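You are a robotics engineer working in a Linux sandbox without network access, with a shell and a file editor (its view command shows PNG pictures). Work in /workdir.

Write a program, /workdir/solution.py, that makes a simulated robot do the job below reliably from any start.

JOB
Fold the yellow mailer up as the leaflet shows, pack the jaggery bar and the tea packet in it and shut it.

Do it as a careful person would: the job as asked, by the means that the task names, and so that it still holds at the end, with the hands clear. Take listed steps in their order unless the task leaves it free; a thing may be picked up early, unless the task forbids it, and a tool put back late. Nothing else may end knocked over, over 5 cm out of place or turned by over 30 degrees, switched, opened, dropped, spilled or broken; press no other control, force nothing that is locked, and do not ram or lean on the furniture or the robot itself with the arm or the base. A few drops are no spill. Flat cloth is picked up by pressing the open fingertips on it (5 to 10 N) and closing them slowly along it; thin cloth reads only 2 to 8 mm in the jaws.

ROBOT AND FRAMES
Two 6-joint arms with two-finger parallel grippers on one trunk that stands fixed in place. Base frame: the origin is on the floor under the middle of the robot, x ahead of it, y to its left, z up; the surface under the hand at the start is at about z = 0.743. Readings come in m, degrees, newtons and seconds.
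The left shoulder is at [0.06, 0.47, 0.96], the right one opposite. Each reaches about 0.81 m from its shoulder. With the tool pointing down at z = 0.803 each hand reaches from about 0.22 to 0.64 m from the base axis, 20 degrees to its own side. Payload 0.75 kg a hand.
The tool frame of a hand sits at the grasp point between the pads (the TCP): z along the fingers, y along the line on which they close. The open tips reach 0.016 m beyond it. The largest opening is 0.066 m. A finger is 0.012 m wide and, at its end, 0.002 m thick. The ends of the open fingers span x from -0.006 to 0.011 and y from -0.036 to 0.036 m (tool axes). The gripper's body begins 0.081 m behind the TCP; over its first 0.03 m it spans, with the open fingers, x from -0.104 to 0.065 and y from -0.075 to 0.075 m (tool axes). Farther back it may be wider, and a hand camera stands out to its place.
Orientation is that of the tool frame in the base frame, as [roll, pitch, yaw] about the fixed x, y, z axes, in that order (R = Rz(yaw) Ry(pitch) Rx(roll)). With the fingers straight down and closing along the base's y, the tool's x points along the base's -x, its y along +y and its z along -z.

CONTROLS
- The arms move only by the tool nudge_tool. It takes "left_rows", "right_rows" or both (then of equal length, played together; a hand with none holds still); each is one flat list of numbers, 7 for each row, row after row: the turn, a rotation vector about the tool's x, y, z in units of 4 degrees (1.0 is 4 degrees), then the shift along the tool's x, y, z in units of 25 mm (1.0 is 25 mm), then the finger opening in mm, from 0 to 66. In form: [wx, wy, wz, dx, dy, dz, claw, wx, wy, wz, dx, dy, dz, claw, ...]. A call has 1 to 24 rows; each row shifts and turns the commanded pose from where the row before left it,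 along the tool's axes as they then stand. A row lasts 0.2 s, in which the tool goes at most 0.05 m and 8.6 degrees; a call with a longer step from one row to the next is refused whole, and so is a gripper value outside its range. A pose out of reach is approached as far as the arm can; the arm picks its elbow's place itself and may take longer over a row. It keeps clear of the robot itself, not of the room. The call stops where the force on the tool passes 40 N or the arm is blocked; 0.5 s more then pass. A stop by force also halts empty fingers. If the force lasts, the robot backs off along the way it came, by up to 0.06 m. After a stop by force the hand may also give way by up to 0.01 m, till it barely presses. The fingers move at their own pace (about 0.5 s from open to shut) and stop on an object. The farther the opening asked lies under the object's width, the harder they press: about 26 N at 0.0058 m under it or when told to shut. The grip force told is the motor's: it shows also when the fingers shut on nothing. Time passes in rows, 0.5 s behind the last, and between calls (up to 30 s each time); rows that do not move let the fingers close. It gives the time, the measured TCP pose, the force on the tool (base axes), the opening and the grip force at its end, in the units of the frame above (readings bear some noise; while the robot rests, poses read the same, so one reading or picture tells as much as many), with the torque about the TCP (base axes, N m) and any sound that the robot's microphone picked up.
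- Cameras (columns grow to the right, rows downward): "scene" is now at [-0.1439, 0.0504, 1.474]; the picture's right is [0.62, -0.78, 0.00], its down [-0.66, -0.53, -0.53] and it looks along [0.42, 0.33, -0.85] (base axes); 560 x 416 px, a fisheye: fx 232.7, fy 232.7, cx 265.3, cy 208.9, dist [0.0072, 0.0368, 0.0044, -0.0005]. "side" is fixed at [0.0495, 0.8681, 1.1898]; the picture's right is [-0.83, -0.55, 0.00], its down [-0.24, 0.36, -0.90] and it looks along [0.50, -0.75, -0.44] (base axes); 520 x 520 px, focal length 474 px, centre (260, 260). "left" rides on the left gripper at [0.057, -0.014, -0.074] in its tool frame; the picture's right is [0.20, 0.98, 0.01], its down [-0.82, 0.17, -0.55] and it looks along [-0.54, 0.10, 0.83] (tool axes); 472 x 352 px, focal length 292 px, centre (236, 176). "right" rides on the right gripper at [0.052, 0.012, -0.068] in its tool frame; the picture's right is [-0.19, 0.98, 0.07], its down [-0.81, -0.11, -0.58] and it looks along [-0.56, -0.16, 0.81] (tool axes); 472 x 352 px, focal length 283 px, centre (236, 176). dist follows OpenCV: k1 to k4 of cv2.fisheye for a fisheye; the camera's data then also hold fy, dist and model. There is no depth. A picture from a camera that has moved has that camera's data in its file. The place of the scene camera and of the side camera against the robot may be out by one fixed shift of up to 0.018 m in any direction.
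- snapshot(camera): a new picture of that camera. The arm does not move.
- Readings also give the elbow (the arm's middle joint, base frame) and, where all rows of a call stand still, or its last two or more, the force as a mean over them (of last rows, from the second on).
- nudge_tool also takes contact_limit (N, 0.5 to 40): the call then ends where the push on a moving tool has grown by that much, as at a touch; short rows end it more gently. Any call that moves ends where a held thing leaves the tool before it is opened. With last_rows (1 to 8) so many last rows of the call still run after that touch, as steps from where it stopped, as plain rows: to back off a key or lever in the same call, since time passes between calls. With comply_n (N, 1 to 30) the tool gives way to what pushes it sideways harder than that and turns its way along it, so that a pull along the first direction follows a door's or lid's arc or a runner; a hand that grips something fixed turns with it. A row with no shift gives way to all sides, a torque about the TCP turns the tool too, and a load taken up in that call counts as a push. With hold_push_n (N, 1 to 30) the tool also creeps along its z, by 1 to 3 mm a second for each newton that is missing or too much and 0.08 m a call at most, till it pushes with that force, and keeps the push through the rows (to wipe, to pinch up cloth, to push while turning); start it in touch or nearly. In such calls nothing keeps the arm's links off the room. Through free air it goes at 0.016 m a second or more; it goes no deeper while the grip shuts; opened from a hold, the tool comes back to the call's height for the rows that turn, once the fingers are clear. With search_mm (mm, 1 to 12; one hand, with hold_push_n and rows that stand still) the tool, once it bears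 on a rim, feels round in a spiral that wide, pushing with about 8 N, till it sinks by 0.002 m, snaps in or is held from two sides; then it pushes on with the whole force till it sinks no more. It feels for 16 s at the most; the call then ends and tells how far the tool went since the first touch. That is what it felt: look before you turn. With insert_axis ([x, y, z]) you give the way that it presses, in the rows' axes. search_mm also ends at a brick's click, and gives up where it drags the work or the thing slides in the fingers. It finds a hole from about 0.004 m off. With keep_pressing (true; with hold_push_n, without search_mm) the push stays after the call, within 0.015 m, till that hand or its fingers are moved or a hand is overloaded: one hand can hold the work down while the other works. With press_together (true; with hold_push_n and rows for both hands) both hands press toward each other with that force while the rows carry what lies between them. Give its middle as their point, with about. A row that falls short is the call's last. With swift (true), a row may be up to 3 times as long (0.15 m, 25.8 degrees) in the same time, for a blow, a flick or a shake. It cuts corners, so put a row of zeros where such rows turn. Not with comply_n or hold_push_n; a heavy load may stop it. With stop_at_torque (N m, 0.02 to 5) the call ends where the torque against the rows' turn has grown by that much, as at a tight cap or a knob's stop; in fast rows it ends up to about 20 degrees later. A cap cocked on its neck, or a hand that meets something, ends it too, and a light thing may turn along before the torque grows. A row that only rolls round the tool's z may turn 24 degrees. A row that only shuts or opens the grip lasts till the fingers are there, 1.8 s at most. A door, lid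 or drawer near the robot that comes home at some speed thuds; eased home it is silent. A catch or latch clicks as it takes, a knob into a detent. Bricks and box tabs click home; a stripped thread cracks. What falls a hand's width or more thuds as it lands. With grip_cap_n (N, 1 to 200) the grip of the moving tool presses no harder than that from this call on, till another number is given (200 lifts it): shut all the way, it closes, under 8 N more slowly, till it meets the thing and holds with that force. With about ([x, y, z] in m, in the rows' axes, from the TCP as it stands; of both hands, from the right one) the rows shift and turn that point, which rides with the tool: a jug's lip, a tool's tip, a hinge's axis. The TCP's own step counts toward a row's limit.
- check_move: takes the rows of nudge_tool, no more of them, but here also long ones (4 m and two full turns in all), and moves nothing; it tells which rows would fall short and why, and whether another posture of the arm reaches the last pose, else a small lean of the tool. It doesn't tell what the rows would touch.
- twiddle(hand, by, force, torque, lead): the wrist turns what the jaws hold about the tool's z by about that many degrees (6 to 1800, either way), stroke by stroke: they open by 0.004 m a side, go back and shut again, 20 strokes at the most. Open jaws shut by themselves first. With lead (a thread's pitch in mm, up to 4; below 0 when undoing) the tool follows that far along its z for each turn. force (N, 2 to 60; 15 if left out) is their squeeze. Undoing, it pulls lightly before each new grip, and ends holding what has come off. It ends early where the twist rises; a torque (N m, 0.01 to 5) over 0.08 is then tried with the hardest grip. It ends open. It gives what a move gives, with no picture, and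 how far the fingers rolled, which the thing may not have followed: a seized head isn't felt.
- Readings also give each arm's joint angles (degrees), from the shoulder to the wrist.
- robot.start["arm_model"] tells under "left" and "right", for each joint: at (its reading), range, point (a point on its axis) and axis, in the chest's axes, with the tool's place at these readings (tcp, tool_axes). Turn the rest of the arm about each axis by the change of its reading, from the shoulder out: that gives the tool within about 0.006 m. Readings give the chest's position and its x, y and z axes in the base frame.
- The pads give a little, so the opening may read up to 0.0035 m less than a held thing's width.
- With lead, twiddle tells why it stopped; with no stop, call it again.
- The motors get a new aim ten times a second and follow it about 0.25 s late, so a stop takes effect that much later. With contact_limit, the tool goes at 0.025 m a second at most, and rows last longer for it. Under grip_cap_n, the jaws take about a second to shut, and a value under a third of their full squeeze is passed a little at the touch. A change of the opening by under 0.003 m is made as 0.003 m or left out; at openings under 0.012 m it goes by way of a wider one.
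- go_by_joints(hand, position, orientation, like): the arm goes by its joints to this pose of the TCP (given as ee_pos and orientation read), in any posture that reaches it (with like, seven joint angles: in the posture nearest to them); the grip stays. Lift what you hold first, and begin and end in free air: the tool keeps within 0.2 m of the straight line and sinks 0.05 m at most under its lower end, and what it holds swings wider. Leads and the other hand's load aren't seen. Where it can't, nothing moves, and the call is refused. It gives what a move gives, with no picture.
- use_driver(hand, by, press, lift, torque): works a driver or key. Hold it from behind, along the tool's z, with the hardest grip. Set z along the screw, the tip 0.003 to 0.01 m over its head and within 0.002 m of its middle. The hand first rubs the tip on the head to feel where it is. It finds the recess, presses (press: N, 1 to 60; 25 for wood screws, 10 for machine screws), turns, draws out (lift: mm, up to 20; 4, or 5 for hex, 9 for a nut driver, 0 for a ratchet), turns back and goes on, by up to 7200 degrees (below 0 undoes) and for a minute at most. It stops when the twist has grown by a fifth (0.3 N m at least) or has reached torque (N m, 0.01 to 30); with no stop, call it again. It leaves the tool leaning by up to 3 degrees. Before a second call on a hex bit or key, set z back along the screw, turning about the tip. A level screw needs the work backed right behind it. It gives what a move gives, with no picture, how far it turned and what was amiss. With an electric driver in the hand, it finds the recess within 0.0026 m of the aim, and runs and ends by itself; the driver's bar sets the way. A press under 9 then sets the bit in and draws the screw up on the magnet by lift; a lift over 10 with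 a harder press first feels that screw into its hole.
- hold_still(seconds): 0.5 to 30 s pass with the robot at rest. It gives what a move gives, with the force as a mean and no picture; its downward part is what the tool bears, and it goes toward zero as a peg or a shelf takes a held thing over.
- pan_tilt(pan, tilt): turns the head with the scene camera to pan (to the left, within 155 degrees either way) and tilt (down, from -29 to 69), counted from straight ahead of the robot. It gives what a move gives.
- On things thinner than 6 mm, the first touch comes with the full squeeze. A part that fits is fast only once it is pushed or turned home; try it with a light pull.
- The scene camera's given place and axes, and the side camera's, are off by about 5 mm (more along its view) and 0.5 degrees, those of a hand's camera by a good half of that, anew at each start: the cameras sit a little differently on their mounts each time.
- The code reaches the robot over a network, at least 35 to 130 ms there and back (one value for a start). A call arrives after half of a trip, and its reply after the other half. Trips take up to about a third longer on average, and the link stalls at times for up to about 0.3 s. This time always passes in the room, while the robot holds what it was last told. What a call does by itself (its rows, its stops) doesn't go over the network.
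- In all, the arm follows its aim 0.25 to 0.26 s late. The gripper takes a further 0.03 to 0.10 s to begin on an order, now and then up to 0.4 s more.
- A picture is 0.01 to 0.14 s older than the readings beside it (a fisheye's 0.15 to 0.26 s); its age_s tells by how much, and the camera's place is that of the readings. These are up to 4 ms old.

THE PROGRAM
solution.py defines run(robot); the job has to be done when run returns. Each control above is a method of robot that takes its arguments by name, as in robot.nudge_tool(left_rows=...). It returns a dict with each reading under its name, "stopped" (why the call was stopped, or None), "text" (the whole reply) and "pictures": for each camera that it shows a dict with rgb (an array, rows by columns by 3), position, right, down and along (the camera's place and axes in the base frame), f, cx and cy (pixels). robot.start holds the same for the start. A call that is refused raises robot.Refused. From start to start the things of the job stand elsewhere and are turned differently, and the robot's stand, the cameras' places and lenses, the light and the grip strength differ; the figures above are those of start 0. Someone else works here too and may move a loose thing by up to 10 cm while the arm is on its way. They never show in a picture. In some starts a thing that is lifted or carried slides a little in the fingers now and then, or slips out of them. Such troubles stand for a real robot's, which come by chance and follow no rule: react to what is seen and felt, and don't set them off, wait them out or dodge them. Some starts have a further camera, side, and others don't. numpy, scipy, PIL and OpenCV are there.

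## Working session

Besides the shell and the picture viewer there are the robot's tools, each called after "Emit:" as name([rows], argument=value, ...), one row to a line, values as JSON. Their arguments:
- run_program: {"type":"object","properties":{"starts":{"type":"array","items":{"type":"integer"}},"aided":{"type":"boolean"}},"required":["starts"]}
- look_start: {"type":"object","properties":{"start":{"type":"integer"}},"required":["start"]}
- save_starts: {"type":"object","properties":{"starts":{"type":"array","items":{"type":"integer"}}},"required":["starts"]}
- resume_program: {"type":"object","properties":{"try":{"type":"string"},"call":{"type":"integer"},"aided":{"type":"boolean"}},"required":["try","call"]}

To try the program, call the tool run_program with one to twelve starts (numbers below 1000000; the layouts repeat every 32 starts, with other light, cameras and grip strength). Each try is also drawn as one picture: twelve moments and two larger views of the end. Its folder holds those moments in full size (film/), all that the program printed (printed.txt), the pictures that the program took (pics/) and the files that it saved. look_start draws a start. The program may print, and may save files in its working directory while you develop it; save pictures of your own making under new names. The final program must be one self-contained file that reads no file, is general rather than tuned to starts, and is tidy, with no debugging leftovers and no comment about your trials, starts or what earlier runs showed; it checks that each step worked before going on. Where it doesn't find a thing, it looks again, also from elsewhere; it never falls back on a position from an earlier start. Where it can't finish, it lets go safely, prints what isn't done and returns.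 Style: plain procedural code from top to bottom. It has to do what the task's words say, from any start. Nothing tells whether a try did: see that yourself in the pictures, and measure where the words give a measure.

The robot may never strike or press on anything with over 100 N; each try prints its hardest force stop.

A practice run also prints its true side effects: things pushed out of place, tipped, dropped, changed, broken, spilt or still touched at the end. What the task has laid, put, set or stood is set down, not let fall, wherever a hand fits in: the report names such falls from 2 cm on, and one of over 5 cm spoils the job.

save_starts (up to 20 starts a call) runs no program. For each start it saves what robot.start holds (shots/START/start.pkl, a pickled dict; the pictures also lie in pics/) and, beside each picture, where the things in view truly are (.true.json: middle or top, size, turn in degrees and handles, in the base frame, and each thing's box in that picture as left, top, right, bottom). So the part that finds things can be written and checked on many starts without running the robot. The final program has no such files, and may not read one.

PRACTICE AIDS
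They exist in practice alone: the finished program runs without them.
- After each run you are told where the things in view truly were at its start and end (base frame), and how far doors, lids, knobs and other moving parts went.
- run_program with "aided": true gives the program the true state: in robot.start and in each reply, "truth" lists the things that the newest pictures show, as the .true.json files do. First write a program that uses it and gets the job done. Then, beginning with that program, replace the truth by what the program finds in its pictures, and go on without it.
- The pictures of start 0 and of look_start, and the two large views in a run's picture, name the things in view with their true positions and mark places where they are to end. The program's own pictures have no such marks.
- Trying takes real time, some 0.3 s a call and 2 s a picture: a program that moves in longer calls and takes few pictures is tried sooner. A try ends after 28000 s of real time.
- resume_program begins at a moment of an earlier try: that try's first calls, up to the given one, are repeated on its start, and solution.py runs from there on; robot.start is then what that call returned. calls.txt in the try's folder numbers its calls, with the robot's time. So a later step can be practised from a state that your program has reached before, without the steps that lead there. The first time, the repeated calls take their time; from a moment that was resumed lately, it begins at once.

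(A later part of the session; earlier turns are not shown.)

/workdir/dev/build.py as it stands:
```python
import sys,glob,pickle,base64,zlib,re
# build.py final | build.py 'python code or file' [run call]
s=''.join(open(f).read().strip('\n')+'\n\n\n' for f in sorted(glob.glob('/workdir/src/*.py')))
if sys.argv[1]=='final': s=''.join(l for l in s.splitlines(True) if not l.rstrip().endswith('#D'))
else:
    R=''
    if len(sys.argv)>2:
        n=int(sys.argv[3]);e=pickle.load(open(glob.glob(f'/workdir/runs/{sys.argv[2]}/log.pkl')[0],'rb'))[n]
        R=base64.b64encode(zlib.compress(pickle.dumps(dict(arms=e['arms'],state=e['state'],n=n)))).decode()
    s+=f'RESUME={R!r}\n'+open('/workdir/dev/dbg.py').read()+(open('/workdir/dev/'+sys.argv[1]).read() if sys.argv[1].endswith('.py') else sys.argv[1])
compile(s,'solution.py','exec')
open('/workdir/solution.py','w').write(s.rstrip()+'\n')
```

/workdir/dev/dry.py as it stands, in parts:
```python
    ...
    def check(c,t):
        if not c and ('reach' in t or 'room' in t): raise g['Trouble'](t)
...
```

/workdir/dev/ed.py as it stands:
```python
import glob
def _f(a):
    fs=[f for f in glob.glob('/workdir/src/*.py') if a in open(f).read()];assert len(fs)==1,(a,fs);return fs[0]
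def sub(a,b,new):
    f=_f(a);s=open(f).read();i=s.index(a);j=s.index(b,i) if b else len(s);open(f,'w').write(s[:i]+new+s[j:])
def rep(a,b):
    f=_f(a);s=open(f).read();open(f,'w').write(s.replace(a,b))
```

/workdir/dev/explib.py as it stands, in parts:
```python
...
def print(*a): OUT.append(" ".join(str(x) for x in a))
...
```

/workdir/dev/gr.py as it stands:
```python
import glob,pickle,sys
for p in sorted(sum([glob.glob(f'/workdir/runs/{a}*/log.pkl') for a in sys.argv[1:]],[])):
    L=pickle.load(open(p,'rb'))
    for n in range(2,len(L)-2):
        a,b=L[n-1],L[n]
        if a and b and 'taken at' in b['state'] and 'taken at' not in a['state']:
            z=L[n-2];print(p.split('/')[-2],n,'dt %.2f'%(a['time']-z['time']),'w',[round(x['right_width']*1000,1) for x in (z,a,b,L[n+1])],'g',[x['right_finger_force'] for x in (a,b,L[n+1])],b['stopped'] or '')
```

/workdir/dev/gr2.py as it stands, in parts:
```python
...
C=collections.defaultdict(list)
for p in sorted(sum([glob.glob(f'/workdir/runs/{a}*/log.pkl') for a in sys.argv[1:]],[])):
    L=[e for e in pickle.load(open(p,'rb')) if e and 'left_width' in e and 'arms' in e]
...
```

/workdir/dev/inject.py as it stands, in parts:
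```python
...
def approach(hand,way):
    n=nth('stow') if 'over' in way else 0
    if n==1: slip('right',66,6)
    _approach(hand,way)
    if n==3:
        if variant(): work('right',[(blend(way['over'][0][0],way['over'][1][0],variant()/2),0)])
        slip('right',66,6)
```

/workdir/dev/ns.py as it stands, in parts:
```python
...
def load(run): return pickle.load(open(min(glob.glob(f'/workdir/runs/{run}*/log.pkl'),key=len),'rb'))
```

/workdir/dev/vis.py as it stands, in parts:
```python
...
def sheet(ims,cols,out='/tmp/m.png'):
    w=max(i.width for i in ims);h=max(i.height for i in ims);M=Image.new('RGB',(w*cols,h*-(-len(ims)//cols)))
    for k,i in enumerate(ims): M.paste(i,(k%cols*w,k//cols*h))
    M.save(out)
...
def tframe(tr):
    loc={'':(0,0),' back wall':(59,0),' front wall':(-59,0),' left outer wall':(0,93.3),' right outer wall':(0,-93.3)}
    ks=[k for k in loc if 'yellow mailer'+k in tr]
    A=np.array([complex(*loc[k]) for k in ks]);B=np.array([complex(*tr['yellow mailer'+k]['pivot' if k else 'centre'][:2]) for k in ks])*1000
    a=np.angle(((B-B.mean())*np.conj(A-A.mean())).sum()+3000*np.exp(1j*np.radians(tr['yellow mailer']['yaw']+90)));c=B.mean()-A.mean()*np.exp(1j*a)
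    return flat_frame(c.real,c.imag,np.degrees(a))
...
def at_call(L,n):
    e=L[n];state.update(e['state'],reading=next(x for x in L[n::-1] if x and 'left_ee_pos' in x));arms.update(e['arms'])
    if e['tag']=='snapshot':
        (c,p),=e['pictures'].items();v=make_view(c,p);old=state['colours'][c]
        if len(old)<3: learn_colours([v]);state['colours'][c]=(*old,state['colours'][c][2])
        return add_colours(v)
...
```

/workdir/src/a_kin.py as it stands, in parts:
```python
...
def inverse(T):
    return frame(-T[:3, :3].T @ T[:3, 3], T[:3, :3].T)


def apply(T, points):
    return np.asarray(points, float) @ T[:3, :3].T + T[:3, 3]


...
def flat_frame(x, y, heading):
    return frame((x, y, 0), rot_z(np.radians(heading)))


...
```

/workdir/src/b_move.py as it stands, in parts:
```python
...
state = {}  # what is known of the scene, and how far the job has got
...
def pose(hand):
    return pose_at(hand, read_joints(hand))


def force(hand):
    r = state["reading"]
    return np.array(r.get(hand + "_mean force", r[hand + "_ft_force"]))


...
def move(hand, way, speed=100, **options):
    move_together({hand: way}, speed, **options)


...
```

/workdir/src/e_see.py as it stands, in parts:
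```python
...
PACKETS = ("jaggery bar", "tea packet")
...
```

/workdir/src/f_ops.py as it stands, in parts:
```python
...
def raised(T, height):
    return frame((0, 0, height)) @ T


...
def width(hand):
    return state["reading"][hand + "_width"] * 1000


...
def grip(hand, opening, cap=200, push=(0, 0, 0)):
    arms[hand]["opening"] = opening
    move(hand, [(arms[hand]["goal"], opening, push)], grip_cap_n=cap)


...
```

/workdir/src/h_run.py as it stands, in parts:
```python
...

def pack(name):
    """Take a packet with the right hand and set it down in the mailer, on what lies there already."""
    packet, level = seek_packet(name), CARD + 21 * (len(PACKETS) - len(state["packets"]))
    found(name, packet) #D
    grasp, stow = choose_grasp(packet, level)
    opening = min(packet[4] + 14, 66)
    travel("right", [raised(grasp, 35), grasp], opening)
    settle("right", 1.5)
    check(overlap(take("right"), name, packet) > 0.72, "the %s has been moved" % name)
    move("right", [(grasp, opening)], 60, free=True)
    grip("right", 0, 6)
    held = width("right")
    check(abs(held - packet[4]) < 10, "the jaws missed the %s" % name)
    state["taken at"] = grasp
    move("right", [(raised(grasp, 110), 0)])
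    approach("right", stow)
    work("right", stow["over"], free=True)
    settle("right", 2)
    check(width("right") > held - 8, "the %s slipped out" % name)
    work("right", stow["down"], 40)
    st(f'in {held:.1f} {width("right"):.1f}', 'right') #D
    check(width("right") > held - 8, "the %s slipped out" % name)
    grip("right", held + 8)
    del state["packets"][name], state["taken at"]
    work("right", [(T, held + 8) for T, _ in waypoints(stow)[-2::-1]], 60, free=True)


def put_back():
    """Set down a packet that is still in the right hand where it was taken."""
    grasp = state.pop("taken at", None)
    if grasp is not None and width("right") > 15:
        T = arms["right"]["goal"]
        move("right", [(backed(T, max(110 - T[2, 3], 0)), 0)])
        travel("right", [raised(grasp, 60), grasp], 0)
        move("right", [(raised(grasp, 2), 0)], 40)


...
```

```bash
cd /workdir/dev && python3 - <<'E'
from ed import *
rep('''def pack(name):
''','''def shut_gently():
    """Under a light grip the right hand's jaws are slow, so go on till they press. Returns their opening."""
    for _ in range(5):
        grip("right", 0, 6)
        if state["reading"]["right_finger_force"] > 3:
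            break
    return width("right")


def pack(name):
''')
rep('''    grip("right", 0, 6)
    held = width("right")
''','''    held = shut_gently()
''')
rep('''    move("right", [(raised(grasp, 110), 0)])
    approach("right", stow)
''','''    move("right", [(raised(grasp, 110), 0)])
    check(width("right") > held - 8, "the %s slipped out" % name)
    approach("right", stow)
''')
rep('''    if grasp is not None and width("right") > 15:''','''    if grasp is not None and shut_gently() > 15:''')
E
cat > gr3.py <<'E'
# packets' place in the hand at each call while held
import vis,ns
from vis import *
for p in sorted(sum([glob.glob(f'/workdir/runs/{a}*/log.pkl') for a in sys.argv[2:]],[])):
    L=pickle.load(open(p,'rb'));line=[]
    for n,e in enumerate(L):
        if not e or e['state']['step']!=6 or 'right_width' not in e: continue
        if 'taken at' not in e['state']:
            if line: print(p.split('/')[-2][9:],*line,sep=sys.argv[1].replace('n','\n  '));line=[]
            continue
        at_call(L,n);name=next(k for k in PACKETS if k in state['packets']);t=[t for t in e['truth'] if t['name']==name]
        d=apply(inverse(pose('right')),apply(state['gauge'],np.array(t[0]['centre'])*1000)*[1,1,0]+[0,0,1000*(t[0]['centre'][2]-[u for u in L[0]['truth'] if u['name']=='yellow mailer'][0]['centre'][2])]).round().astype(int).tolist() if t else None
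        line.append(f"{n} {name[0]} w{e['right_width']*1000:.0f} g{e['right_finger_force']:.0f} z{pose('right')[2,3]:.0f} {d} {(e['stopped'] or '')[:60]}{e.get('heard','')}".strip())
E
python3 gr3.py '|' 068_start18 068_start2 | cut -c1-200
```

```text
180|392 j w52 g4 z122 [4, 1, 1]|393 j w52 g4 z118 [3, 1, 0]|395 j w52 g4 z62 [4, 0, 0]|396 j w52 g4 z59 [4, 0, 0]|397 j w52 g4 z60 [3, 1, 0]|398 j w52 g4 z17 [3, 1, 0]|399 j w60 g0 z17 [3, 0, 6]
180|413 t w51 g8 z125 [4, 0, 2]|414 t w51 g8 z122 [3, 0, 1]|416 t w51 g7 z61 [4, 1, 5]|417 t w51 g8 z61 [3, 1, 5]|418 t w52 g8 z40 [4, 1, 6]|419 t w60 g0 z37 [3, 1, 7]
186|376 j w52 g4 z116 [1, -1, -2]|377 j w52 g5 z114 [2, 1, -2]|379 j w52 g5 z61 [2, 1, -2]|380 j w52 g6 z16 [2, 0, -2]|381 j w60 g0 z14 [4, -1, 3]
186|396 t w56 g5 z120 [2, -1, 0]|397 t w56 g5 z120 [2, 1, -1]|399 t w56 g5 z62 [2, 0, -1]|400 t w56 g5 z37 [2, 0, -1]|401 t w64 g0 z35 [4, -3, 4]
189|455 j w50 g4 z122 [2, -1, 2]|456 j w50 g5 z119 [4, 1, 2]|458 j w50 g5 z57 [3, 0, 2]|459 j w50 g5 z58 [4, 0, 2]|460 j w50 g5 z59 [5, 0, 2]|461 j w50 g4 z60 [4, 0, 2]|462 j w50 g5 z21 [4, 0, 3]|463 
189|476 t w48 g6 z125 [4, 0, -1]|477 t w48 g6 z121 [5, 1, 0]|479 t w48 g6 z64 [5, 0, 1]|480 t w48 g7 z63 [5, 0, 0]|481 t w48 g6 z62 [5, 0, 0]|482 t w48 g6 z41 [5, 0, 1]|483 t w55 g0 z37 [5, 1, 4]
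200|427 j w51 g4 z120 [4, -2, -1]|428 j w51 g4 z121 [1, -1, -1]|430 j w51 g5 z63 [2, -1, -1]|431 j w51 g4 z62 [2, -1, -1]|432 j w51 g4 z60 [2, -1, -1]|433 j w51 g4 z17 [2, 0, -1]|434 j w59 g0 z16 [4, 
200|447 t w50 g5 z117 [7, -1, -1]|448 t w50 g5 z117 [4, -1, -1]|450 t w50 g5 z64 [5, -1, -1]|451 t w50 g5 z62 [4, 0, -1]|452 t w50 g5 z60 [5, -1, -1]|453 t w50 g5 z38 [5, -1, -1]|454 t w58 g0 z40 [8, 
201|400 j w52 g6 z114 [4, -1, 0]|401 j w52 g6 z113 [3, -1, 1]|403 j w52 g6 z63 [3, -1, 0]|404 j w52 g6 z18 [3, 0, 0]|405 j w60 g0 z18 [5, 0, 5]
201|417 t w48 g8 z118 [2, 0, -1]|418 t w48 g7 z121 [1, -1, -1]|420 t w48 g8 z60 [2, 0, -1]|421 t w48 g8 z38 [2, 0, -1]|422 t w56 g0 z35 [2, 2, 3]
202|417 j w54 g7 z121 [4, 1, -1]|418 j w54 g7 z119 [4, 1, -1]|420 j w54 g7 z59 [4, 1, -1]|421 j w54 g8 z59 [4, 2, -1]|422 j w54 g8 z16 [4, 1, -1]|423 j w62 g0 z16 [4, 0, 5]
202|435 t w51 g7 z120 [3, -2, 0]|436 t w51 g7 z119 [4, 2, -1]|438 t w51 g6 z59 [5, 1, -1]|439 t w51 g6 z37 [4, 2, -1]|440 t w59 g0 z35 [6, 0, 3]
216|401 j w47 g4 z120 [3, -2, 1]|402 j w47 g4 z120 [4, 0, 2]|404 j w47 g4 z62 [4, 0, 2]|405 j w47 g4 z57 [3, 0, 2]|406 j w47 g4 z57 [3, 0, 2]|407 j w47 g4 z57 [3, 0, 3]|408 j w47 g4 z57 [3, 0, 2]|409 
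216|425 t w50 g4 z118 [4, -1, -1]|426 t w50 g4 z119 [5, 1, -1]|428 t w50 g5 z58 [5, 1, 4]|429 t w50 g4 z58 [4, 0, 4]|430 t w50 g5 z63 [5, 1, 4]|431 t w50 g4 z60 [4, 0, 4]|432 t w50 g5 z39 [4, 0, 4]|43
220|443 j w54 g7 z117 [2, 1, -3]|444 j w54 g8 z116 [-4, 0, -3]|446 j w54 g7 z58 [-3, 0, -3]|447 j w54 g7 z58 [-3, 0, -2]|448 j w54 g7 z56 [-4, 1, -3]|449 j w54 g7 z62 [-4, 1, -2]|450 j w54 g7 z62 [-4,
220|464 t w52 g7 z117 [4, -1, -3]|465 t w52 g6 z118 [0, 2, -2]|466 t w52 g6 z117 [0, 0, -2]|468 t w52 g6 z63 [1, 0, -3]|469 t w52 g7 z60 [0, 1, -3]|470 t w52 g6 z35 [1, 1, -3]|471 t w60 g0 z36 [1, 2, 
```

```bash
cd /workdir; python3 dev/build.py 'MAXFAIL=4'
```

```text
(no output)
```

Emit:
run_program(starts=[820916,611224,26383,296586,475975], aided=true)

```text
start 820916: the program ran to its end; ended at 863 s after 474 calls; force stops 0; side effects: none; picture: runs/075_start820916/film.png
truly, at the start (base frame, m): yellow mailer middle [0.344, 0.024, 0.747], turned -95.0 degrees; jaggery bar middle [0.394, -0.294, 0.759], turned 180.0 degrees; yellow mailer inside top [0.348, 0.024, 0.748], turned -95.0 degrees; tea packet middle [0.391, -0.382, 0.759], turned -1.0 degrees; yellow mailer back wall middle [0.435, 0.017, 0.747], turned to -0.0 degrees (shut 90.0, open 0.0); yellow mailer right outer wall middle [0.334, -0.102, 0.747], turned to -0.0 degrees (shut 90.0, open 0.0); yellow mailer front wall middle [0.253, 0.031, 0.747], turned to 0.0 degrees (shut 90.0, open 0.0); yellow mailer right back ear middle [0.425, -0.099, 0.747], turned to 0.0 degrees (shut 90.0, open 0.0); yellow mailer right front ear middle [0.245, -0.085, 0.747], turned to -0.0 degrees (shut 90.0, open 0.0); yellow mailer right wall top middle [0.331, -0.137, 0.747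], turned to 0.0 degrees (shut 90.0, open 0.0); yellow mailer left outer wall middle [0.354, 0.15, 0.747], turned to -0.0 degrees (shut 90.0, open 0.0); parcel tray middle [0.395, -0.356, 0.752], turned 179.0 degrees; yellow mailer left back ear middle [0.443, 0.133, 0.747], turned to 0.0 degrees (shut 90.0, open 0.0); yellow mailer lid middle [0.525, 0.009, 0.747], turned to -0.0 degrees (shut 90.0, open 0.0); yellow mailer left front ear middle [0.263, 0.147, 0.747], turned to -0.0 degrees (shut 90.0, open 0.0); yellow mailer right inner wall middle [0.328, -0.173, 0.747], turned to 0.0 degrees (shut 90.0, open 0.0)
truly, at the end (base frame, m): yellow mailer middle [0.36, 0.054, 0.747], turned 0.0 degrees; jaggery bar middle [0.359, 0.072, 0.758], turned 0.0 degrees; yellow mailer inside top [0.36, 0.058, 0.748], turned 0.0 degrees; tea packet middle [0.394, -0.307, 0.759], turned 0.0 degrees; parcel tray middle [0.393, -0.36, 0.752], turned -179.0 degrees; napkin middle [0.607, -0.52, 0.768], its own corners [[0.608, -0.502, 0.746], [0.595, -0.62, 0.754], [0.632, -0.637, 0.746], [0.684, -0.404, 0.746]], 30% lying open; yellow mailer tuck flap middle [0.36, 0.138, 0.941], turned to 61.1 degrees (shut 90.0, open 0.0); yellow mailer lid middle [0.36, 0.135, 0.865], turned to -21.4 degrees (shut 90.0, open 0.0); yellow mailer left lid wing middle [0.283, 0.114, 0.875], turned to 103.4 degrees (shut 90.0, open 0.0); yellow mailer front wall middle [0.359, -0.005, 0.779], turned to 90.4 degrees (shut 90.0, open 0.0); yellow mailer right lid wing middle [0.438, 0.113, 0.875], turned to 98.6 degrees (shut 90.0, open 0.0); yellow mailer back wall middle [0.36, 0.113, 0.78], turned to 89.4 degrees (shut 90.0, open 0.0); yellow mailer right front ear middle [0.45, 0.021, 0.778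], turned to 89.5 degrees (shut 90.0, open 0.0); yellow mailer left front ear middle [0.269, 0.022, 0.778], turned to 89.5 degrees (shut 90.0, open 0.0); yellow mailer left back ear middle [0.27, 0.088, 0.778], turned to 89.5 degrees (shut 90.0, open 0.0); yellow mailer right back ear middle [0.45, 0.087, 0.778], turned to 89.5 degrees (shut 90.0, open 0.0)
truly, parts that move: yellow mailer back wall turns from 90 (shut) to 0 (open) degrees: -0 at the start, -0 to 152.5 on the way, 89.4 at the end; yellow mailer right outer wall turns from 90 (shut) to 0 (open) degrees: -0 at the start, -0 to 90.4 on the way, 89.6 at the end; yellow mailer front wall turns from 90 (shut) to 0 (open) degrees: 0 at the start, 0 to 102.3 on the way, 90.4 at the end; yellow mailer right back ear turns from 90 (shut) to 0 (open) degrees: 0 at the start, -46.3 to 172 on the way, 89.5 at the end; yellow mailer right front ear turns from 90 (shut) to 0 (open) degrees: -0 at the start, -0 to 172 on the way, 89.5 at the end; yellow mailer right wall top turns from 90 (shut) to 0 (open) degrees: 0 at the start, -0.4 to 98 on the way, 80.7 at the end; yellow mailer left outer wall turns from 90 (shut) to 0 (open) degrees: -0 at the start, -0.2 to 90.4 on the way, 89.7 at the end; yellow mailer left back ear turns from 90 (shut) to 0 (open) degrees: 0 at the start, -40.7 to 172 on the way, 89.5 at the end
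Trouble in packing the jaggery bar and the tea packet: the jaggery bar slipped out
Trouble in packing the jaggery bar and the tea packet: the jaggery bar slipped out
Trouble in packing the jaggery bar and the tea packet: the jaggery bar slipped out

start 611224: the program ran to its end; ended at 890 s after 467 calls; force stops 0; side effects: none; picture: runs/075_start611224/film.png
truly, at the start (base frame, m): yellow mailer middle [0.45, 0.142, 0.733], turned -43.0 degrees; jaggery bar middle [0.411, -0.257, 0.745], turned -90.0 degrees; yellow mailer inside top [0.452, 0.145, 0.735], turned -43.0 degrees; tea packet middle [0.466, -0.179, 0.746], turned 101.0 degrees; parcel tray middle [0.439, -0.218, 0.738], turned 144.0 degrees; yellow mailer left front ear middle [0.303, 0.155, 0.733], turned to -0.0 degrees (shut 90.0, open 0.0); yellow mailer left outer wall middle [0.357, 0.228, 0.733], turned to -0.0 degrees (shut 90.0, open 0.0); yellow mailer right front ear middle [0.474, -0.003, 0.733], turned to -0.0 degrees (shut 90.0, open 0.0); yellow mailer left wall top middle [0.331, 0.252, 0.733], turned to -0.0 degrees (shut 90.0, open 0.0); yellow mailer front wall middle [0.388, 0.075, 0.733], turned to 0.0 degrees (shut 90.0, open 0.0); yellow mailer left inner wall middle [0.305, 0.276, 0.733], turned to 0.0 degrees (shut 90.0, open 0.0); yellow mailer left back ear middle [0.426, 0.287, 0.733], turned to 0.0 degrees (shut 90.0, open 0.0); yellow mailer back wall middle [0.512, 0.21, 0.733], turned to -0.0 degrees (shut 90.0, open 0.0); yellow mailer right outer wall middle [0.542, 0.057, 0.733], turned to -0.0 degrees (shut 90.0, open 0.0); yellow mailer right wall top middle [0.569, 0.032, 0.733], turned to 0.0 degrees (shut 90.0, open 0.0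); yellow mailer right inner wall middle [0.595, 0.009, 0.733], turned to 0.0 degrees (shut 90.0, open 0.0)
truly, at the end (base frame, m): yellow mailer middle [0.363, 0.055, 0.733], turned 0.0 degrees; jaggery bar middle [0.361, 0.075, 0.744], turned 1.0 degrees; yellow mailer inside top [0.363, 0.059, 0.735], turned 0.0 degrees; tea packet middle [0.363, 0.074, 0.764], turned -180.0 degrees; parcel tray middle [0.438, -0.219, 0.738], turned 144.0 degrees; napkin middle [0.631, -0.378, 0.755], its own corners [[0.633, -0.36, 0.732], [0.613, -0.477, 0.74], [0.648, -0.496, 0.732], [0.715, -0.268, 0.732]], 30% lying open; yellow mailer back wall middle [0.363, 0.114, 0.766], turned to 91.1 degrees (shut 90.0, open 0.0); yellow mailer left back ear middle [0.273, 0.087, 0.764], turned to 89.5 degrees (shut 90.0, open 0.0); yellow mailer right back ear middle [0.453, 0.088, 0.764], turned to 89.5 degrees (shut 90.0, open 0.0); yellow mailer lid middle [0.363, 0.056, 0.796], turned to 91.2 degrees (shut 90.0, open 0.0); yellow mailer left wall top middle [0.273, 0.054, 0.799], turned to 80.7 degrees (shut 90.0, open 0.0)
truly, parts that move: yellow mailer left front ear turns from 90 (shut) to 0 (open) degrees: -0 at the start, -0 to 172 on the way, 89.5 at the end; yellow mailer left outer wall turns from 90 (shut) to 0 (open) degrees: -0 at the start, -0.2 to 90.4 on the way, 89.6 at the end; yellow mailer right front ear turns from 90 (shut) to 0 (open) degrees: -0 at the start, -0 to 172 on the way, 89.5 at the end; yellow mailer left wall top turns from 90 (shut) to 0 (open) degrees: -0 at the start, -0 to 96.3 on the way, 80.7 at the end; yellow mailer front wall turns from 90 (shut) to 0 (open) degrees: 0 at the start, 0 to 103.1 on the way, 89.3 at the end; yellow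 mailer left inner wall turns from 90 (shut) to 0 (open) degrees: 0 at the start, 0 to 110.6 on the way, 98.6 at the end; yellow mailer left back ear turns from 90 (shut) to 0 (open) degrees: 0 at the start, -39.6 to 172 on the way, 89.5 at the end; yellow mailer back wall turns from 90 (shut) to 0 (open) degrees: -0 at the start, -0 to 152 on the way, 91.1 at the end
The mailer is folded, packed and shut.

start 26383: the program ran to its end; ended at 910 s after 475 calls; force stops 1, the hardest at 40 N; side effects: none; picture: runs/075_start26383/film.png
truly, at the start (base frame, m): yellow mailer middle [0.371, 0.241, 0.735], turned -92.0 degrees; jaggery bar middle [0.489, -0.216, 0.747], turned 135.0 degrees; yellow mailer inside top [0.375, 0.241, 0.736], turned -92.0 degrees; tea packet middle [0.415, -0.279, 0.748], turned 62.0 degrees; yellow mailer right inner wall middle [0.362, 0.044, 0.735], turned to 0.0 degrees (shut 90.0, open 0.0); yellow mailer right wall top middle [0.364, 0.079, 0.735], turned to 0.0 degrees (shut 90.0, open 0.0); parcel tray middle [0.454, -0.25, 0.739], turned 135.0 degrees; yellow mailer right outer wall middle [0.365, 0.115, 0.735], turned to -0.0 degrees (shut 90.0, open 0.0); yellow mailer right front ear middle [0.276, 0.129, 0.735], turned to -0.0 degrees (shut 90.0, open 0.0); yellow mailer front wall middle [0.28, 0.245, 0.735], turned to 0.0 degrees (shut 90.0, open 0.0); yellow mailer right back ear middle [0.456, 0.121, 0.735], turned to 0.0 degrees (shut 90.0, open 0.0); yellow mailer back wall middle [0.462, 0.237, 0.735], turned to -0.0 degrees (shut 90.0, open 0.0); yellow mailer left front ear middle [0.286, 0.361, 0.735], turned to -0.0 degrees (shut 90.0, open 0.0); yellow mailer right lid wing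 middle [0.548, 0.127, 0.735], turned to 0.0 degrees (shut 90.0, open 0.0); yellow mailer left outer wall middle [0.376, 0.367, 0.735], turned to -0.0 degrees (shut 90.0, open 0.0); yellow mailer left back ear middle [0.466, 0.353, 0.735], turned to 0.0 degrees (shut 90.0, open 0.0)
truly, at the end (base frame, m): yellow mailer middle [0.364, 0.057, 0.735], turned 1.0 degrees; jaggery bar middle [0.366, 0.072, 0.746], turned -179.0 degrees; yellow mailer inside top [0.364, 0.061, 0.736], turned 1.0 degrees; tea packet middle [0.365, 0.072, 0.766], turned -179.0 degrees; parcel tray middle [0.454, -0.25, 0.739], turned 135.0 degrees; yellow mailer back wall middle [0.364, 0.115, 0.767], turned to 91.0 degrees (shut 90.0, open 0.0); napkin middle [0.698, -0.351, 0.756], its own corners [[0.697, -0.333, 0.734], [0.697, -0.452, 0.742], [0.735, -0.464, 0.734], [0.763, -0.228, 0.734]], 30% lying open; yellow mailer left back ear middle [0.274, 0.088, 0.765], turned to 89.5 degrees (shut 90.0, open 0.0); yellow mailer right back ear middle [0.454, 0.09, 0.765], turned to 89.5 degrees (shut 90.0, open 0.0); yellow mailer lid middle [0.364, 0.057, 0.797], turned to 91.3 degrees (shut 90.0, open 0.0); yellow mailer left wall top middle [0.274, 0.056, 0.8], turned to 80.1 degrees (shut 90.0, open 0.0)
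truly, parts that move: yellow mailer right inner wall turns from 90 (shut) to 0 (open) degrees: 0 at the start, 0 to 109.8 on the way, 98.9 at the end; yellow mailer right wall top turns from 90 (shut) to 0 (open) degrees: 0 at the start, -0.6 to 98 on the way, 80.4 at the end; yellow mailer right outer wall turns from 90 (shut) to 0 (open) degrees: -0 at the start, -0 to 90.4 on the way, 89.7 at the end; yellow mailer right front ear turns from 90 (shut) to 0 (open) degrees: -0 at the start, -0 to 172 on the way, 89.5 at the end; yellow mailer front wall turns from 90 (shut) to 0 (open) degrees: 0 at the start, 0 to 102.9 on the way, 89.4 at the end; yellow mailer right back ear turns from 90 (shut) to 0 (open) degrees: 0 at the start, -47.3 to 172 on the way, 89.5 at the end; yellow mailer back wall turns from 90 (shut) to 0 (open) degrees: -0 at the start, -0 to 152.8 on the way, 91 at the end; yellow mailer left front ear turns from 90 (shut) to 0 (open) degrees: -0 at the start, -0 to 172 on the way, 89.5 at the end
Trouble in closing the right side: stopped in row 3 (left hand): the force on the tool passed its limit at 40 N (the readings are from after the stop); the commanded pose is now the measured one
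The mailer is folded, packed and shut.

start 296586: the program ran to its end; ended at 976 s after 495 calls; force stops 0; side effects: none; picture: runs/075_start296586/film.png
truly, at the start (base frame, m): yellow mailer middle [0.293, 0.203, 0.732], turned -103.0 degrees; jaggery bar middle [0.335, -0.203, 0.744], turned -10.0 degrees; yellow mailer inside top [0.297, 0.202, 0.733], turned -103.0 degrees; tea packet middle [0.353, -0.107, 0.745], turned 38.0 degrees; yellow mailer back wall middle [0.382, 0.182, 0.732], turned to -0.0 degrees (shut 90.0, open 0.0); yellow mailer left back ear middle [0.407, 0.296, 0.732], turned to 0.0 degrees (shut 90.0, open 0.0); yellow mailer left outer wall middle [0.322, 0.326, 0.732], turned to -0.0 degrees (shut 90.0, open 0.0); yellow mailer right inner wall middle [0.248, 0.011, 0.732], turned to 0.0 degrees (shut 90.0, open 0.0); yellow mailer lid middle [0.47, 0.162, 0.732], turned to -0.0 degrees (shut 90.0, open 0.0); yellow mailer right wall top middle [0.256, 0.045, 0.732], turned to 0.0 degrees (shut 90.0, open 0.0); yellow mailer right back ear middle [0.355, 0.069, 0.732], turned to 0.0 degrees (shut 90.0, open 0.0); yellow mailer front wall middle [0.204, 0.223, 0.732], turned to 0.0 degrees (shut 90.0, open 0.0); yellow mailer left lid wing middle [0.495, 0.265, 0.732], turned to 0.0 degrees (shut 90.0, open 0.0); yellow mailer left wall top middle [0.33, 0.36, 0.732], turned to 0.0 degrees (shut 90.0, open 0.0); yellow mailer right outer wall middle [0.265, 0.08, 0.732], turned to -0.0 degrees (shut 90.0, open 0.0); parcel tray middle [0.344, -0.155, 0.736], turned -11.0 degrees
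truly, at the end (base frame, m): yellow mailer middle [0.356, 0.038, 0.732], turned 0.0 degrees; jaggery bar middle [0.357, 0.053, 0.743], turned 0.0 degrees; yellow mailer inside top [0.357, 0.042, 0.733], turned 0.0 degrees; tea packet middle [0.358, 0.055, 0.764], turned 179.0 degrees; napkin middle [0.612, -0.333, 0.753], its own corners [[0.612, -0.314, 0.731], [0.61, -0.433, 0.738], [0.648, -0.446, 0.731], [0.679, -0.21, 0.731]], 30% lying open; parcel tray middle [0.344, -0.155, 0.736], turned -11.0 degrees; yellow mailer back wall middle [0.357, 0.097, 0.764], turned to 91.0 degrees (shut 90.0, open 0.0); yellow mailer left back ear middle [0.267, 0.071, 0.762], turned to 89.5 degrees (shut 90.0, open 0.0)
truly, parts that move: yellow mailer back wall turns from 90 (shut) to 0 (open) degrees: -0 at the start, -0 to 152.9 on the way, 91 at the end; yellow mailer left back ear turns from 90 (shut) to 0 (open) degrees: 0 at the start, -42.6 to 172 on the way, 89.5 at the end; yellow mailer left outer wall turns from 90 (shut) to 0 (open) degrees: -0 at the start, -0 to 90.4 on the way, 89.7 at the end; yellow mailer right inner wall turns from 90 (shut) to 0 (open) degrees: 0 at the start, 0 to 109.9 on the way, 98.4 at the end; yellow mailer lid turns from 90 (shut) to 0 (open) degrees: -0 at the start, -44.1 to 91.3 on the way, 91.3 at the end; yellow mailer right wall top turns from 90 (shut) to 0 (open) degrees: 0 at the start, -0.4 to 98 on the way, 80.9 at the end; yellow mailer right back ear turns from 90 (shut) to 0 (open) degrees: 0 at the start, -47.6 to 172 on the way, 89.5 at the end; yellow mailer front wall turns from 90 (shut) to 0 (open) degrees: 0 at the start, 0 to 103.1 on the way, 89.4 at the end
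Trouble in raising the front wall: the finger slid off the card's edge
The mailer is folded, packed and shut.

start 475975: the program ran to its end; ended at 933 s after 493 calls; force stops 0; side effects: none; picture: runs/075_start475975/film.png
truly, at the start (base frame, m): yellow mailer middle [0.369, 0.219, 0.741], turned -48.0 degrees; jaggery bar middle [0.313, -0.205, 0.754], turned 168.0 degrees; yellow mailer inside top [0.372, 0.221, 0.743], turned -48.0 degrees; tea packet middle [0.296, -0.278, 0.754], turned -7.0 degrees; yellow mailer front wall middle [0.302, 0.158, 0.741], turned to 0.0 degrees (shut 90.0, open 0.0); yellow mailer right outer wall middle [0.454, 0.125, 0.741], turned to -0.0 degrees (shut 90.0, open 0.0); yellow mailer right front ear middle [0.38, 0.072, 0.741], turned to -0.0 degrees (shut 90.0, open 0.0); yellow mailer back wall middle [0.437, 0.28, 0.741], turned to -0.0 degrees (shut 90.0, open 0.0); yellow mailer right wall top middle [0.478, 0.098, 0.741], turned to 0.0 degrees (shut 90.0, open 0.0); yellow mailer right back ear middle [0.514, 0.193, 0.741], turned to 0.0 degrees (shut 90.0, open 0.0); parcel tray middle [0.308, -0.228, 0.746], turned -9.0 degrees; yellow mailer right inner wall middle [0.501, 0.072, 0.741], turned to 0.0 degrees (shut 90.0, open 0.0); yellow mailer left outer wall middle [0.285, 0.312, 0.741], turned to -0.0 degrees (shut 90.0, open 0.0); yellow mailer left front ear middle [0.225, 0.245, 0.741], turned to -0.0 degrees (shut 90.0, open 0.0); yellow mailer left back ear middle [0.359, 0.365, 0.741], turned to 0.0 degrees (shut 90.0, open 0.0); yellow mailer left wall top middle [0.261, 0.339, 0.741], turned to 0.0 degrees (shut 90.0, open 0.0)
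truly, at the end (base frame, m): yellow mailer middle [0.358, 0.058, 0.741], turned 0.0 degrees; jaggery bar middle [0.36, 0.074, 0.753], turned -179.0 degrees; yellow mailer inside top [0.358, 0.062, 0.743], turned 0.0 degrees; tea packet middle [0.362, 0.076, 0.773], turned 0.0 degrees; napkin middle [0.506, -0.411, 0.763], its own corners [[0.509, -0.392, 0.74], [0.484, -0.509, 0.748], [0.518, -0.529, 0.74], [0.595, -0.304, 0.74]], 30% lying open; parcel tray middle [0.308, -0.228, 0.746], turned -9.0 degrees; yellow mailer back wall middle [0.359, 0.116, 0.774], turned to 91.2 degrees (shut 90.0, open 0.0); yellow mailer left back ear middle [0.268, 0.09, 0.772], turned to 89.5 degrees (shut 90.0, open 0.0); yellow mailer right back ear middle [0.449, 0.089, 0.772], turned to 89.5 degrees (shut 90.0, open 0.0); yellow mailer lid middle [0.358, 0.058, 0.804], turned to 91.1 degrees (shut 90.0, open 0.0); yellow mailer left wall top middle [0.268, 0.058, 0.807], turned to 79.5 degrees (shut 90.0, open 0.0); yellow mailer left lid wing middle [0.282, 0.059, 0.781], turned to 103.2 degrees (shut 90.0, open 0.0)
truly, parts that move: yellow mailer front wall turns from 90 (shut) to 0 (open) degrees: 0 at the start, 0 to 101.5 on the way, 89.2 at the end; yellow mailer right outer wall turns from 90 (shut) to 0 (open) degrees: -0 at the start, -0 to 90.4 on the way, 89.6 at the end; yellow mailer right front ear turns from 90 (shut) to 0 (open) degrees: -0 at the start, -0 to 172 on the way, 89.5 at the end; yellow mailer back wall turns from 90 (shut) to 0 (open) degrees: -0 at the start, -0 to 152 on the way, 91.2 at the end; yellow mailer right wall top turns from 90 (shut) to 0 (open) degrees: 0 at the start, -0.6 to 98 on the way, 81.5 at the end; yellow mailer right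 back ear turns from 90 (shut) to 0 (open) degrees: 0 at the start, -44.1 to 172 on the way, 89.5 at the end; yellow mailer right inner wall turns from 90 (shut) to 0 (open) degrees: 0 at the start, 0 to 110.2 on the way, 97.8 at the end; yellow mailer left outer wall turns from 90 (shut) to 0 (open) degrees: -0 at the start, -0.2 to 90.4 on the way, 89.7 at the end
Trouble in raising the front wall: the finger slid off the card's edge
The mailer is folded, packed and shut.
```

```bash
cd /workdir/dev; tail -42 ../runs/075_start820916/out.txt | grep -v "look" | cut -c1-170; python3 gr3.py '|' 075_start82 | cut -c1-220; python3 gr.py 075 | cut -c1-120; cat tr.py | head -20
```

```text
299 rolled w36 l[6 -84 14]f[-1 2 4] M[-3 0 -1] Ro=89 Rt=98 Ri=63 Rbe=90
301 shut w8.3 l[6 -90 14]f[-5 3 -5] M[-2 0 0] Rt=71 Ri=109
305 heard: click, click
306 down w8.9 g12 l[6 -90 6]f[4 -4 24] M[-4 0 -1] Rt=81 Ri=99
== 316 step 5 t 592
place [380 150] -5 room 8
323 held w1.9 l[-59 -26 40]f[-7 5 2]
338 held w1.9 r[-58 -7 36]f[-3 -6 1]
342 tuck l[21 60 158]f[-4 -1 5] M[3 -3 0] lid=3 tuck=123 Lw=-8
351 ploughed l[50 57 120]f[-5 0 2] M[0 -3 -1] lid=-2 tuck=61 Lw=133
353 flap shut w7.9 l[56 40 119]f[0 1 -2] M[0 -3 -1] lid=0 Lw=172
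364 ploughed r[74 -50 118]f[-5 -7 2] M[-1 -2 1] Rw=143
366 flap shut w6.7 r[80 -49 115]f[-6 -6 2] M[-2 -4 2] Rw=172
== 369 step 6 t 704 lid=-22 Lw=104 Rw=99
place [360 50] 90 room 8
378 held w1.9 l[-59 -26 37]f[-4 4 1] M[0 -3 0]
found 0.25 [-1.1 0.7 -0.5 -3.2]
grasp 0 7
!! 394 the jaggery bar slipped out pack_goods:1971 pack:1934
== 399 step 6 t 758
place [360 50] 90 room 8
found 0.83 [-1.1 -0.8 2.5 -6.4]
grasp 0 7
!! 413 the jaggery bar slipped out pack_goods:1971 pack:1934
== 421 step 6 t 790
place [360 50] 90 room 8
found 0.89 [-0.5 -0.1 -0.1 -6.3]
grasp 0 7
!! 434 the jaggery bar slipped out pack_goods:1971 pack:1934
== 439 step 6 t 817
place [360 50] 90 room 8
found 0.24 [-1.5 0.2 0.1 -3.5]
grasp 0 7
461 in 52.5 52.4 r[18 4 17]f[-8 4 0]
found 0.19 [-2.9 0.3 0.1 -2.8]
grasp 0 7
!! 474 the tea packet has been moved pack_goods:1971 pack:1928
end 6 t 863
820916|394 j w35 g0 z124 [4, -1, 112]
820916|413 j w36 g0 z124 [0, 3, 112]
820916|434 j w29 g0 z124 [2, -3, 112]
820916|455 j w52 g3 z122 [2, 0, 2]|456 j w52 g4 z121 [4, 1, 1]|457 j w52 g4 z119 [3, 0, 1]|459 j w52 g4 z62 [3, 0, 1]|460 j w52 g4 z59 [3, 1, 1]|461 j w52 g4 z17 [2, 0, 2]|462 j w60 g0 z17 [3, -1, 6]
075_start26383 407 dt 1.30 w [59.9, 49.4, 49.4, 49.4] g [7.0, 7.2, 7.4] 
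075_start26383 428 dt 1.30 w [62.1, 48.1, 47.8, 47.8] g [6.5, 5.8, 5.9] 
075_start296586 434 dt 0.80 w [54.7, 53.9, 53.9, 53.9] g [7.3, 7.1, 7.2] 
075_start296586 457 dt 0.80 w [53.7, 50.7, 50.7, 50.7] g [7.2, 7.4, 7.7] 
075_start475975 433 dt 1.30 w [61.0, 49.8, 49.8, 49.8] g [6.5, 6.3, 6.5] 
075_start475975 452 dt 1.30 w [65.8, 51.5, 51.2, 51.2] g [6.5, 5.5, 5.6] 
075_start611224 409 dt 1.30 w [59.0, 46.8, 46.8, 46.8] g [9.6, 6.9, 6.9] 
075_start611224 430 dt 0.80 w [52.8, 49.7, 49.7, 49.7] g [7.5, 7.6, 7.6] 
075_start820916 394 dt 1.30 w [66.0, 55.2, 34.7, 19.6] g [7.9, 0.0, 0.0] 
075_start820916 413 dt 0.80 w [60.7, 55.6, 36.2, 18.1] g [7.5, 0.1, 0.0] 
075_start820916 434 dt 1.30 w [60.7, 55.0, 28.8, 13.9] g [7.6, 0.0, 0.1] 
075_start820916 455 dt 0.80 w [54.0, 52.5, 52.4, 52.4] g [4.3, 3.4, 3.9] 
# tr.py run_start first last [folds]: poses (believed box frame), forces and true box offset per call
from vis import *
import pickle,sys
def trace(d,a,b,names=(),hands=HANDS):
    L=pickle.load(open('/workdir/runs/'+d.replace('_','_start')+'/log.pkl','rb'));print('#',d)
    for i in range(a,b+1):
        e=L[i]
        if e['tag']=='snapshot': continue
        at_call(L,i);B=inverse(state['box']);t={x['name']:x for x in e.get('truth',[])};I=lambda v:' '.join(str(int(round(x))) for x in v)
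        o=''
        if 'yellow mailer' in t: D=B@state['gauge']@tframe(t);m=t['yellow mailer'];o=f"M[{I([*D[:2,3],heading_of(D)])}] z{m['centre'][2]*1000:.0f} t{m.get('tilt',0)}"
        print(i,*[f"{h[0]}[{I((B@pose(h))[:3,3])}] g[{I((B@arms[h]['goal'])[:3,3])}] f[{I(B[:3,:3]@force(h))}] w{width(h):.1f}" for h in hands],o,*[f'{v:.0f}' for k,v in tfolds(t).items() if k in names],'click'*('click' in e['text']))
if __name__=='__main__': trace(sys.argv[1],int(sys.argv[2]),int(sys.argv[3]),sys.argv[4:])
```

```bash
cd /workdir/dev && cat > t9.py <<'E'
from vis import *
L=load('075_start820916');ims=[]
for n in list(range(386,395))+list(range(409,414))+list(range(450,456))+list(range(470,475)):
    e=L[n];v=at_call(L,n);t={x['name']:x for x in e['truth']}
    if v is not None:
        if v['camera']=='right': ims.append(Image.fromarray(e['pictures']['right']['rgb']));print('pic',n)
        continue
    name='jaggery bar' if n<465 else 'tea packet';T=pose('right');w=width('right')
    if name in t and 'parcel tray' in t:
        P=state['gauge']@flat_frame(*np.array(t[name]['centre'][:2])*1000,t[name]['yaw']);Q=state['gauge']@flat_frame(*np.array(t['parcel tray']['centre'][:2])*1000,t['parcel tray']['yaw'])
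        tips=apply(T,[(3,w/2,0),(3,-w/2,0)])
        print(n,'w%.1f'%w,'f',force('right'),'tips/packet',apply(inverse(P),tips)[:,1:].ravel(),'tips/tray',apply(inverse(Q),tips)[:,1],'packet/tray',(inverse(Q)@P)[:2,3])
print({k:{a:b for a,b in t[k].items() if a in('size','centre','tilt')} for k in t if k in PACKETS+('parcel tray',)},[ (x['name'],x['size'],x['centre']) for x in L[0]['truth'] if x['name'] in PACKETS+('yellow mailer',)])
sheet([i.resize((400,298)) for i in ims],3)
E
python3 t9.py; grep -n "def found" -A8 dbg.py
```

```text
386 w66.0 f [-4.  -2.2  0. ] tips/packet [ -9.4 142.8  49.4 142.8] tips/tray [-69.8 -11.5] packet/tray [  2.1 -62. ]
387 w66.0 f [-3.4 -2.3 -0.3] tips/packet [-10.5 142.7  48.2 142.7] tips/tray [-70.8 -12.7] packet/tray [  2.1 -62. ]
pic 388
389 w66.0 f [-3.7 -2.   1.1] tips/packet [ 32.9  48.  -33.1  48. ] tips/tray [-29.1 -95.1] packet/tray [  2.1 -62. ]
390 w66.0 f [-4.3 -1.5  1.5] tips/packet [ 32.6  47.7 -33.4  47.7] tips/tray [-29.4 -95.4] packet/tray [  2.1 -62. ]
pic 391
392 w66.0 f [0.9 0.9 1.2] tips/packet [ 30.9  14.1 -35.1  13.7] tips/tray [-31. -97.] packet/tray [  2.1 -62. ]
393 w55.2 f [0.5 0.4 2.3] tips/packet [ 25.4  11.8 -29.8  11.9] tips/tray [-39.5 -94.7] packet/tray [  3.1 -65. ]
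394 w34.7 f [-0.7 -0.6 -3. ] tips/packet [ 19.1 124.2 -15.6 124.3] tips/tray [-46.9 -81.6] packet/tray [  2.2 -66. ]
409 w60.7 f [0.9 1.1 2. ] tips/packet [ 30.8  49.3 -29.9  49.1] tips/tray [-35.2 -95.9] packet/tray [  2.2 -66. ]
pic 410
411 w60.7 f [1.9 0.8 1.7] tips/packet [ 31.4  12.4 -29.2  12.6] tips/tray [-34.6 -95.2] packet/tray [  2.2 -66. ]
412 w55.6 f [-4.1 -2.8  0.3] tips/packet [ 25.5  11.9 -30.1  11.9] tips/tray [-39.5 -95.1] packet/tray [  2. -65.]
413 w36.2 f [ 0.  -0.7 -2.9] tips/packet [ 15.8 123.8 -20.4 124. ] tips/tray [-50.3 -86.5] packet/tray [  1.8 -66. ]
450 w65.8 f [0.5 1.7 0.9] tips/packet [-32.6  47.2  33.2  47.4] tips/tray [-97.6 -31.8] packet/tray [  1.9 -65. ]
pic 451
452 w65.8 f [1.1 0.7 1.9] tips/packet [-33.2  12.2  32.6  12.2] tips/tray [-98.2 -32.4] packet/tray [  1.9 -65. ]
453 w54.0 f [ 4.1  2.3 -1.5] tips/packet [-28.4  14.4  25.6  14.5] tips/tray [-93.4 -39.4] packet/tray [  2.9 -65.1]
454 w52.5 f [-0.1  1.7  5.1] tips/packet [-26.7  14.3  25.8  14. ] tips/tray [-91.7 -39.2] packet/tray [  2.9 -65.1]
455 w52.4 f [-1.  -0.4 -4.5] tips/packet [-26.2 121.8  26.2 122. ] tips/tray [-90.3 -37.9] packet/tray [  2.9 -64.1]
470 w63.0 f [-4.3 -1.6  1.7] tips/packet [-19.   46.7 -82.   47. ] tips/tray [-6. 57.] packet/tray [ -0.4 -25. ]
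471 w63.0 f [-3.2 -0.1  1. ] tips/packet [ -46.9   46.1 -109.9   46.1] tips/tray [-6.2 56.8] packet/tray [ -1.9 -53. ]
472 w63.0 f [ 0.1  0.5 -2.2] tips/packet [ -47.2   50.7 -110.1   50.5] tips/tray [-5.9 57.1] packet/tray [ -1.9 -53. ]
473 w63.0 f [-2.8 -1.8  0.9] tips/packet [ -47.4   47.6 -110.4   47.6] tips/tray [-5.7 57.3] packet/tray [ -1.9 -53. ]
pic 474
{'jaggery bar': {'centre': [0.359, 0.072, 0.758], 'size': [0.105, 0.053, 0.019], 'tilt': 0}, 'tea packet': {'centre': [0.394, -0.307, 0.759], 'size': [0.106, 0.052, 0.019], 'tilt': 0}, 'parcel tray': {'centre': [0.393, -0.36, 0.752], 'size': [0.125, 0.189, 0.013], 'tilt': 0}} [('yellow mailer', [0.186, 0.118, 0.003], [0.344, 0.024, 0.747]), ('jaggery bar', [0.105, 0.053, 0.019], [0.394, -0.294, 0.759]), ('tea packet', [0.106, 0.052, 0.019], [0.391, -0.382, 0.759])]
40:def found(name,p):
41-    if name in TRUTH: t=TRUTH[name];say('  found',round(state['misfit'],2),np.r_[p[:2]-apply(state['gauge'],np.array(t['centre'])*1000)[:2],(p[2]-t['yaw']+90)%180-90,p[4]-t['size'][1]*1000])
42-def snap(*cams):
43-    for c in cams: call('snapshot',camera=c)
44-def resume():
45-    if RESUME:
46-        import base64,zlib
47-        d=pickle.loads(zlib.decompress(base64.b64decode(RESUME)));arms.update(d['arms']);state.update(d['state']);LOG.extend([None]*d['n']);state['failures']=0
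48-    _note(state['robot'].start,'start');first()
```

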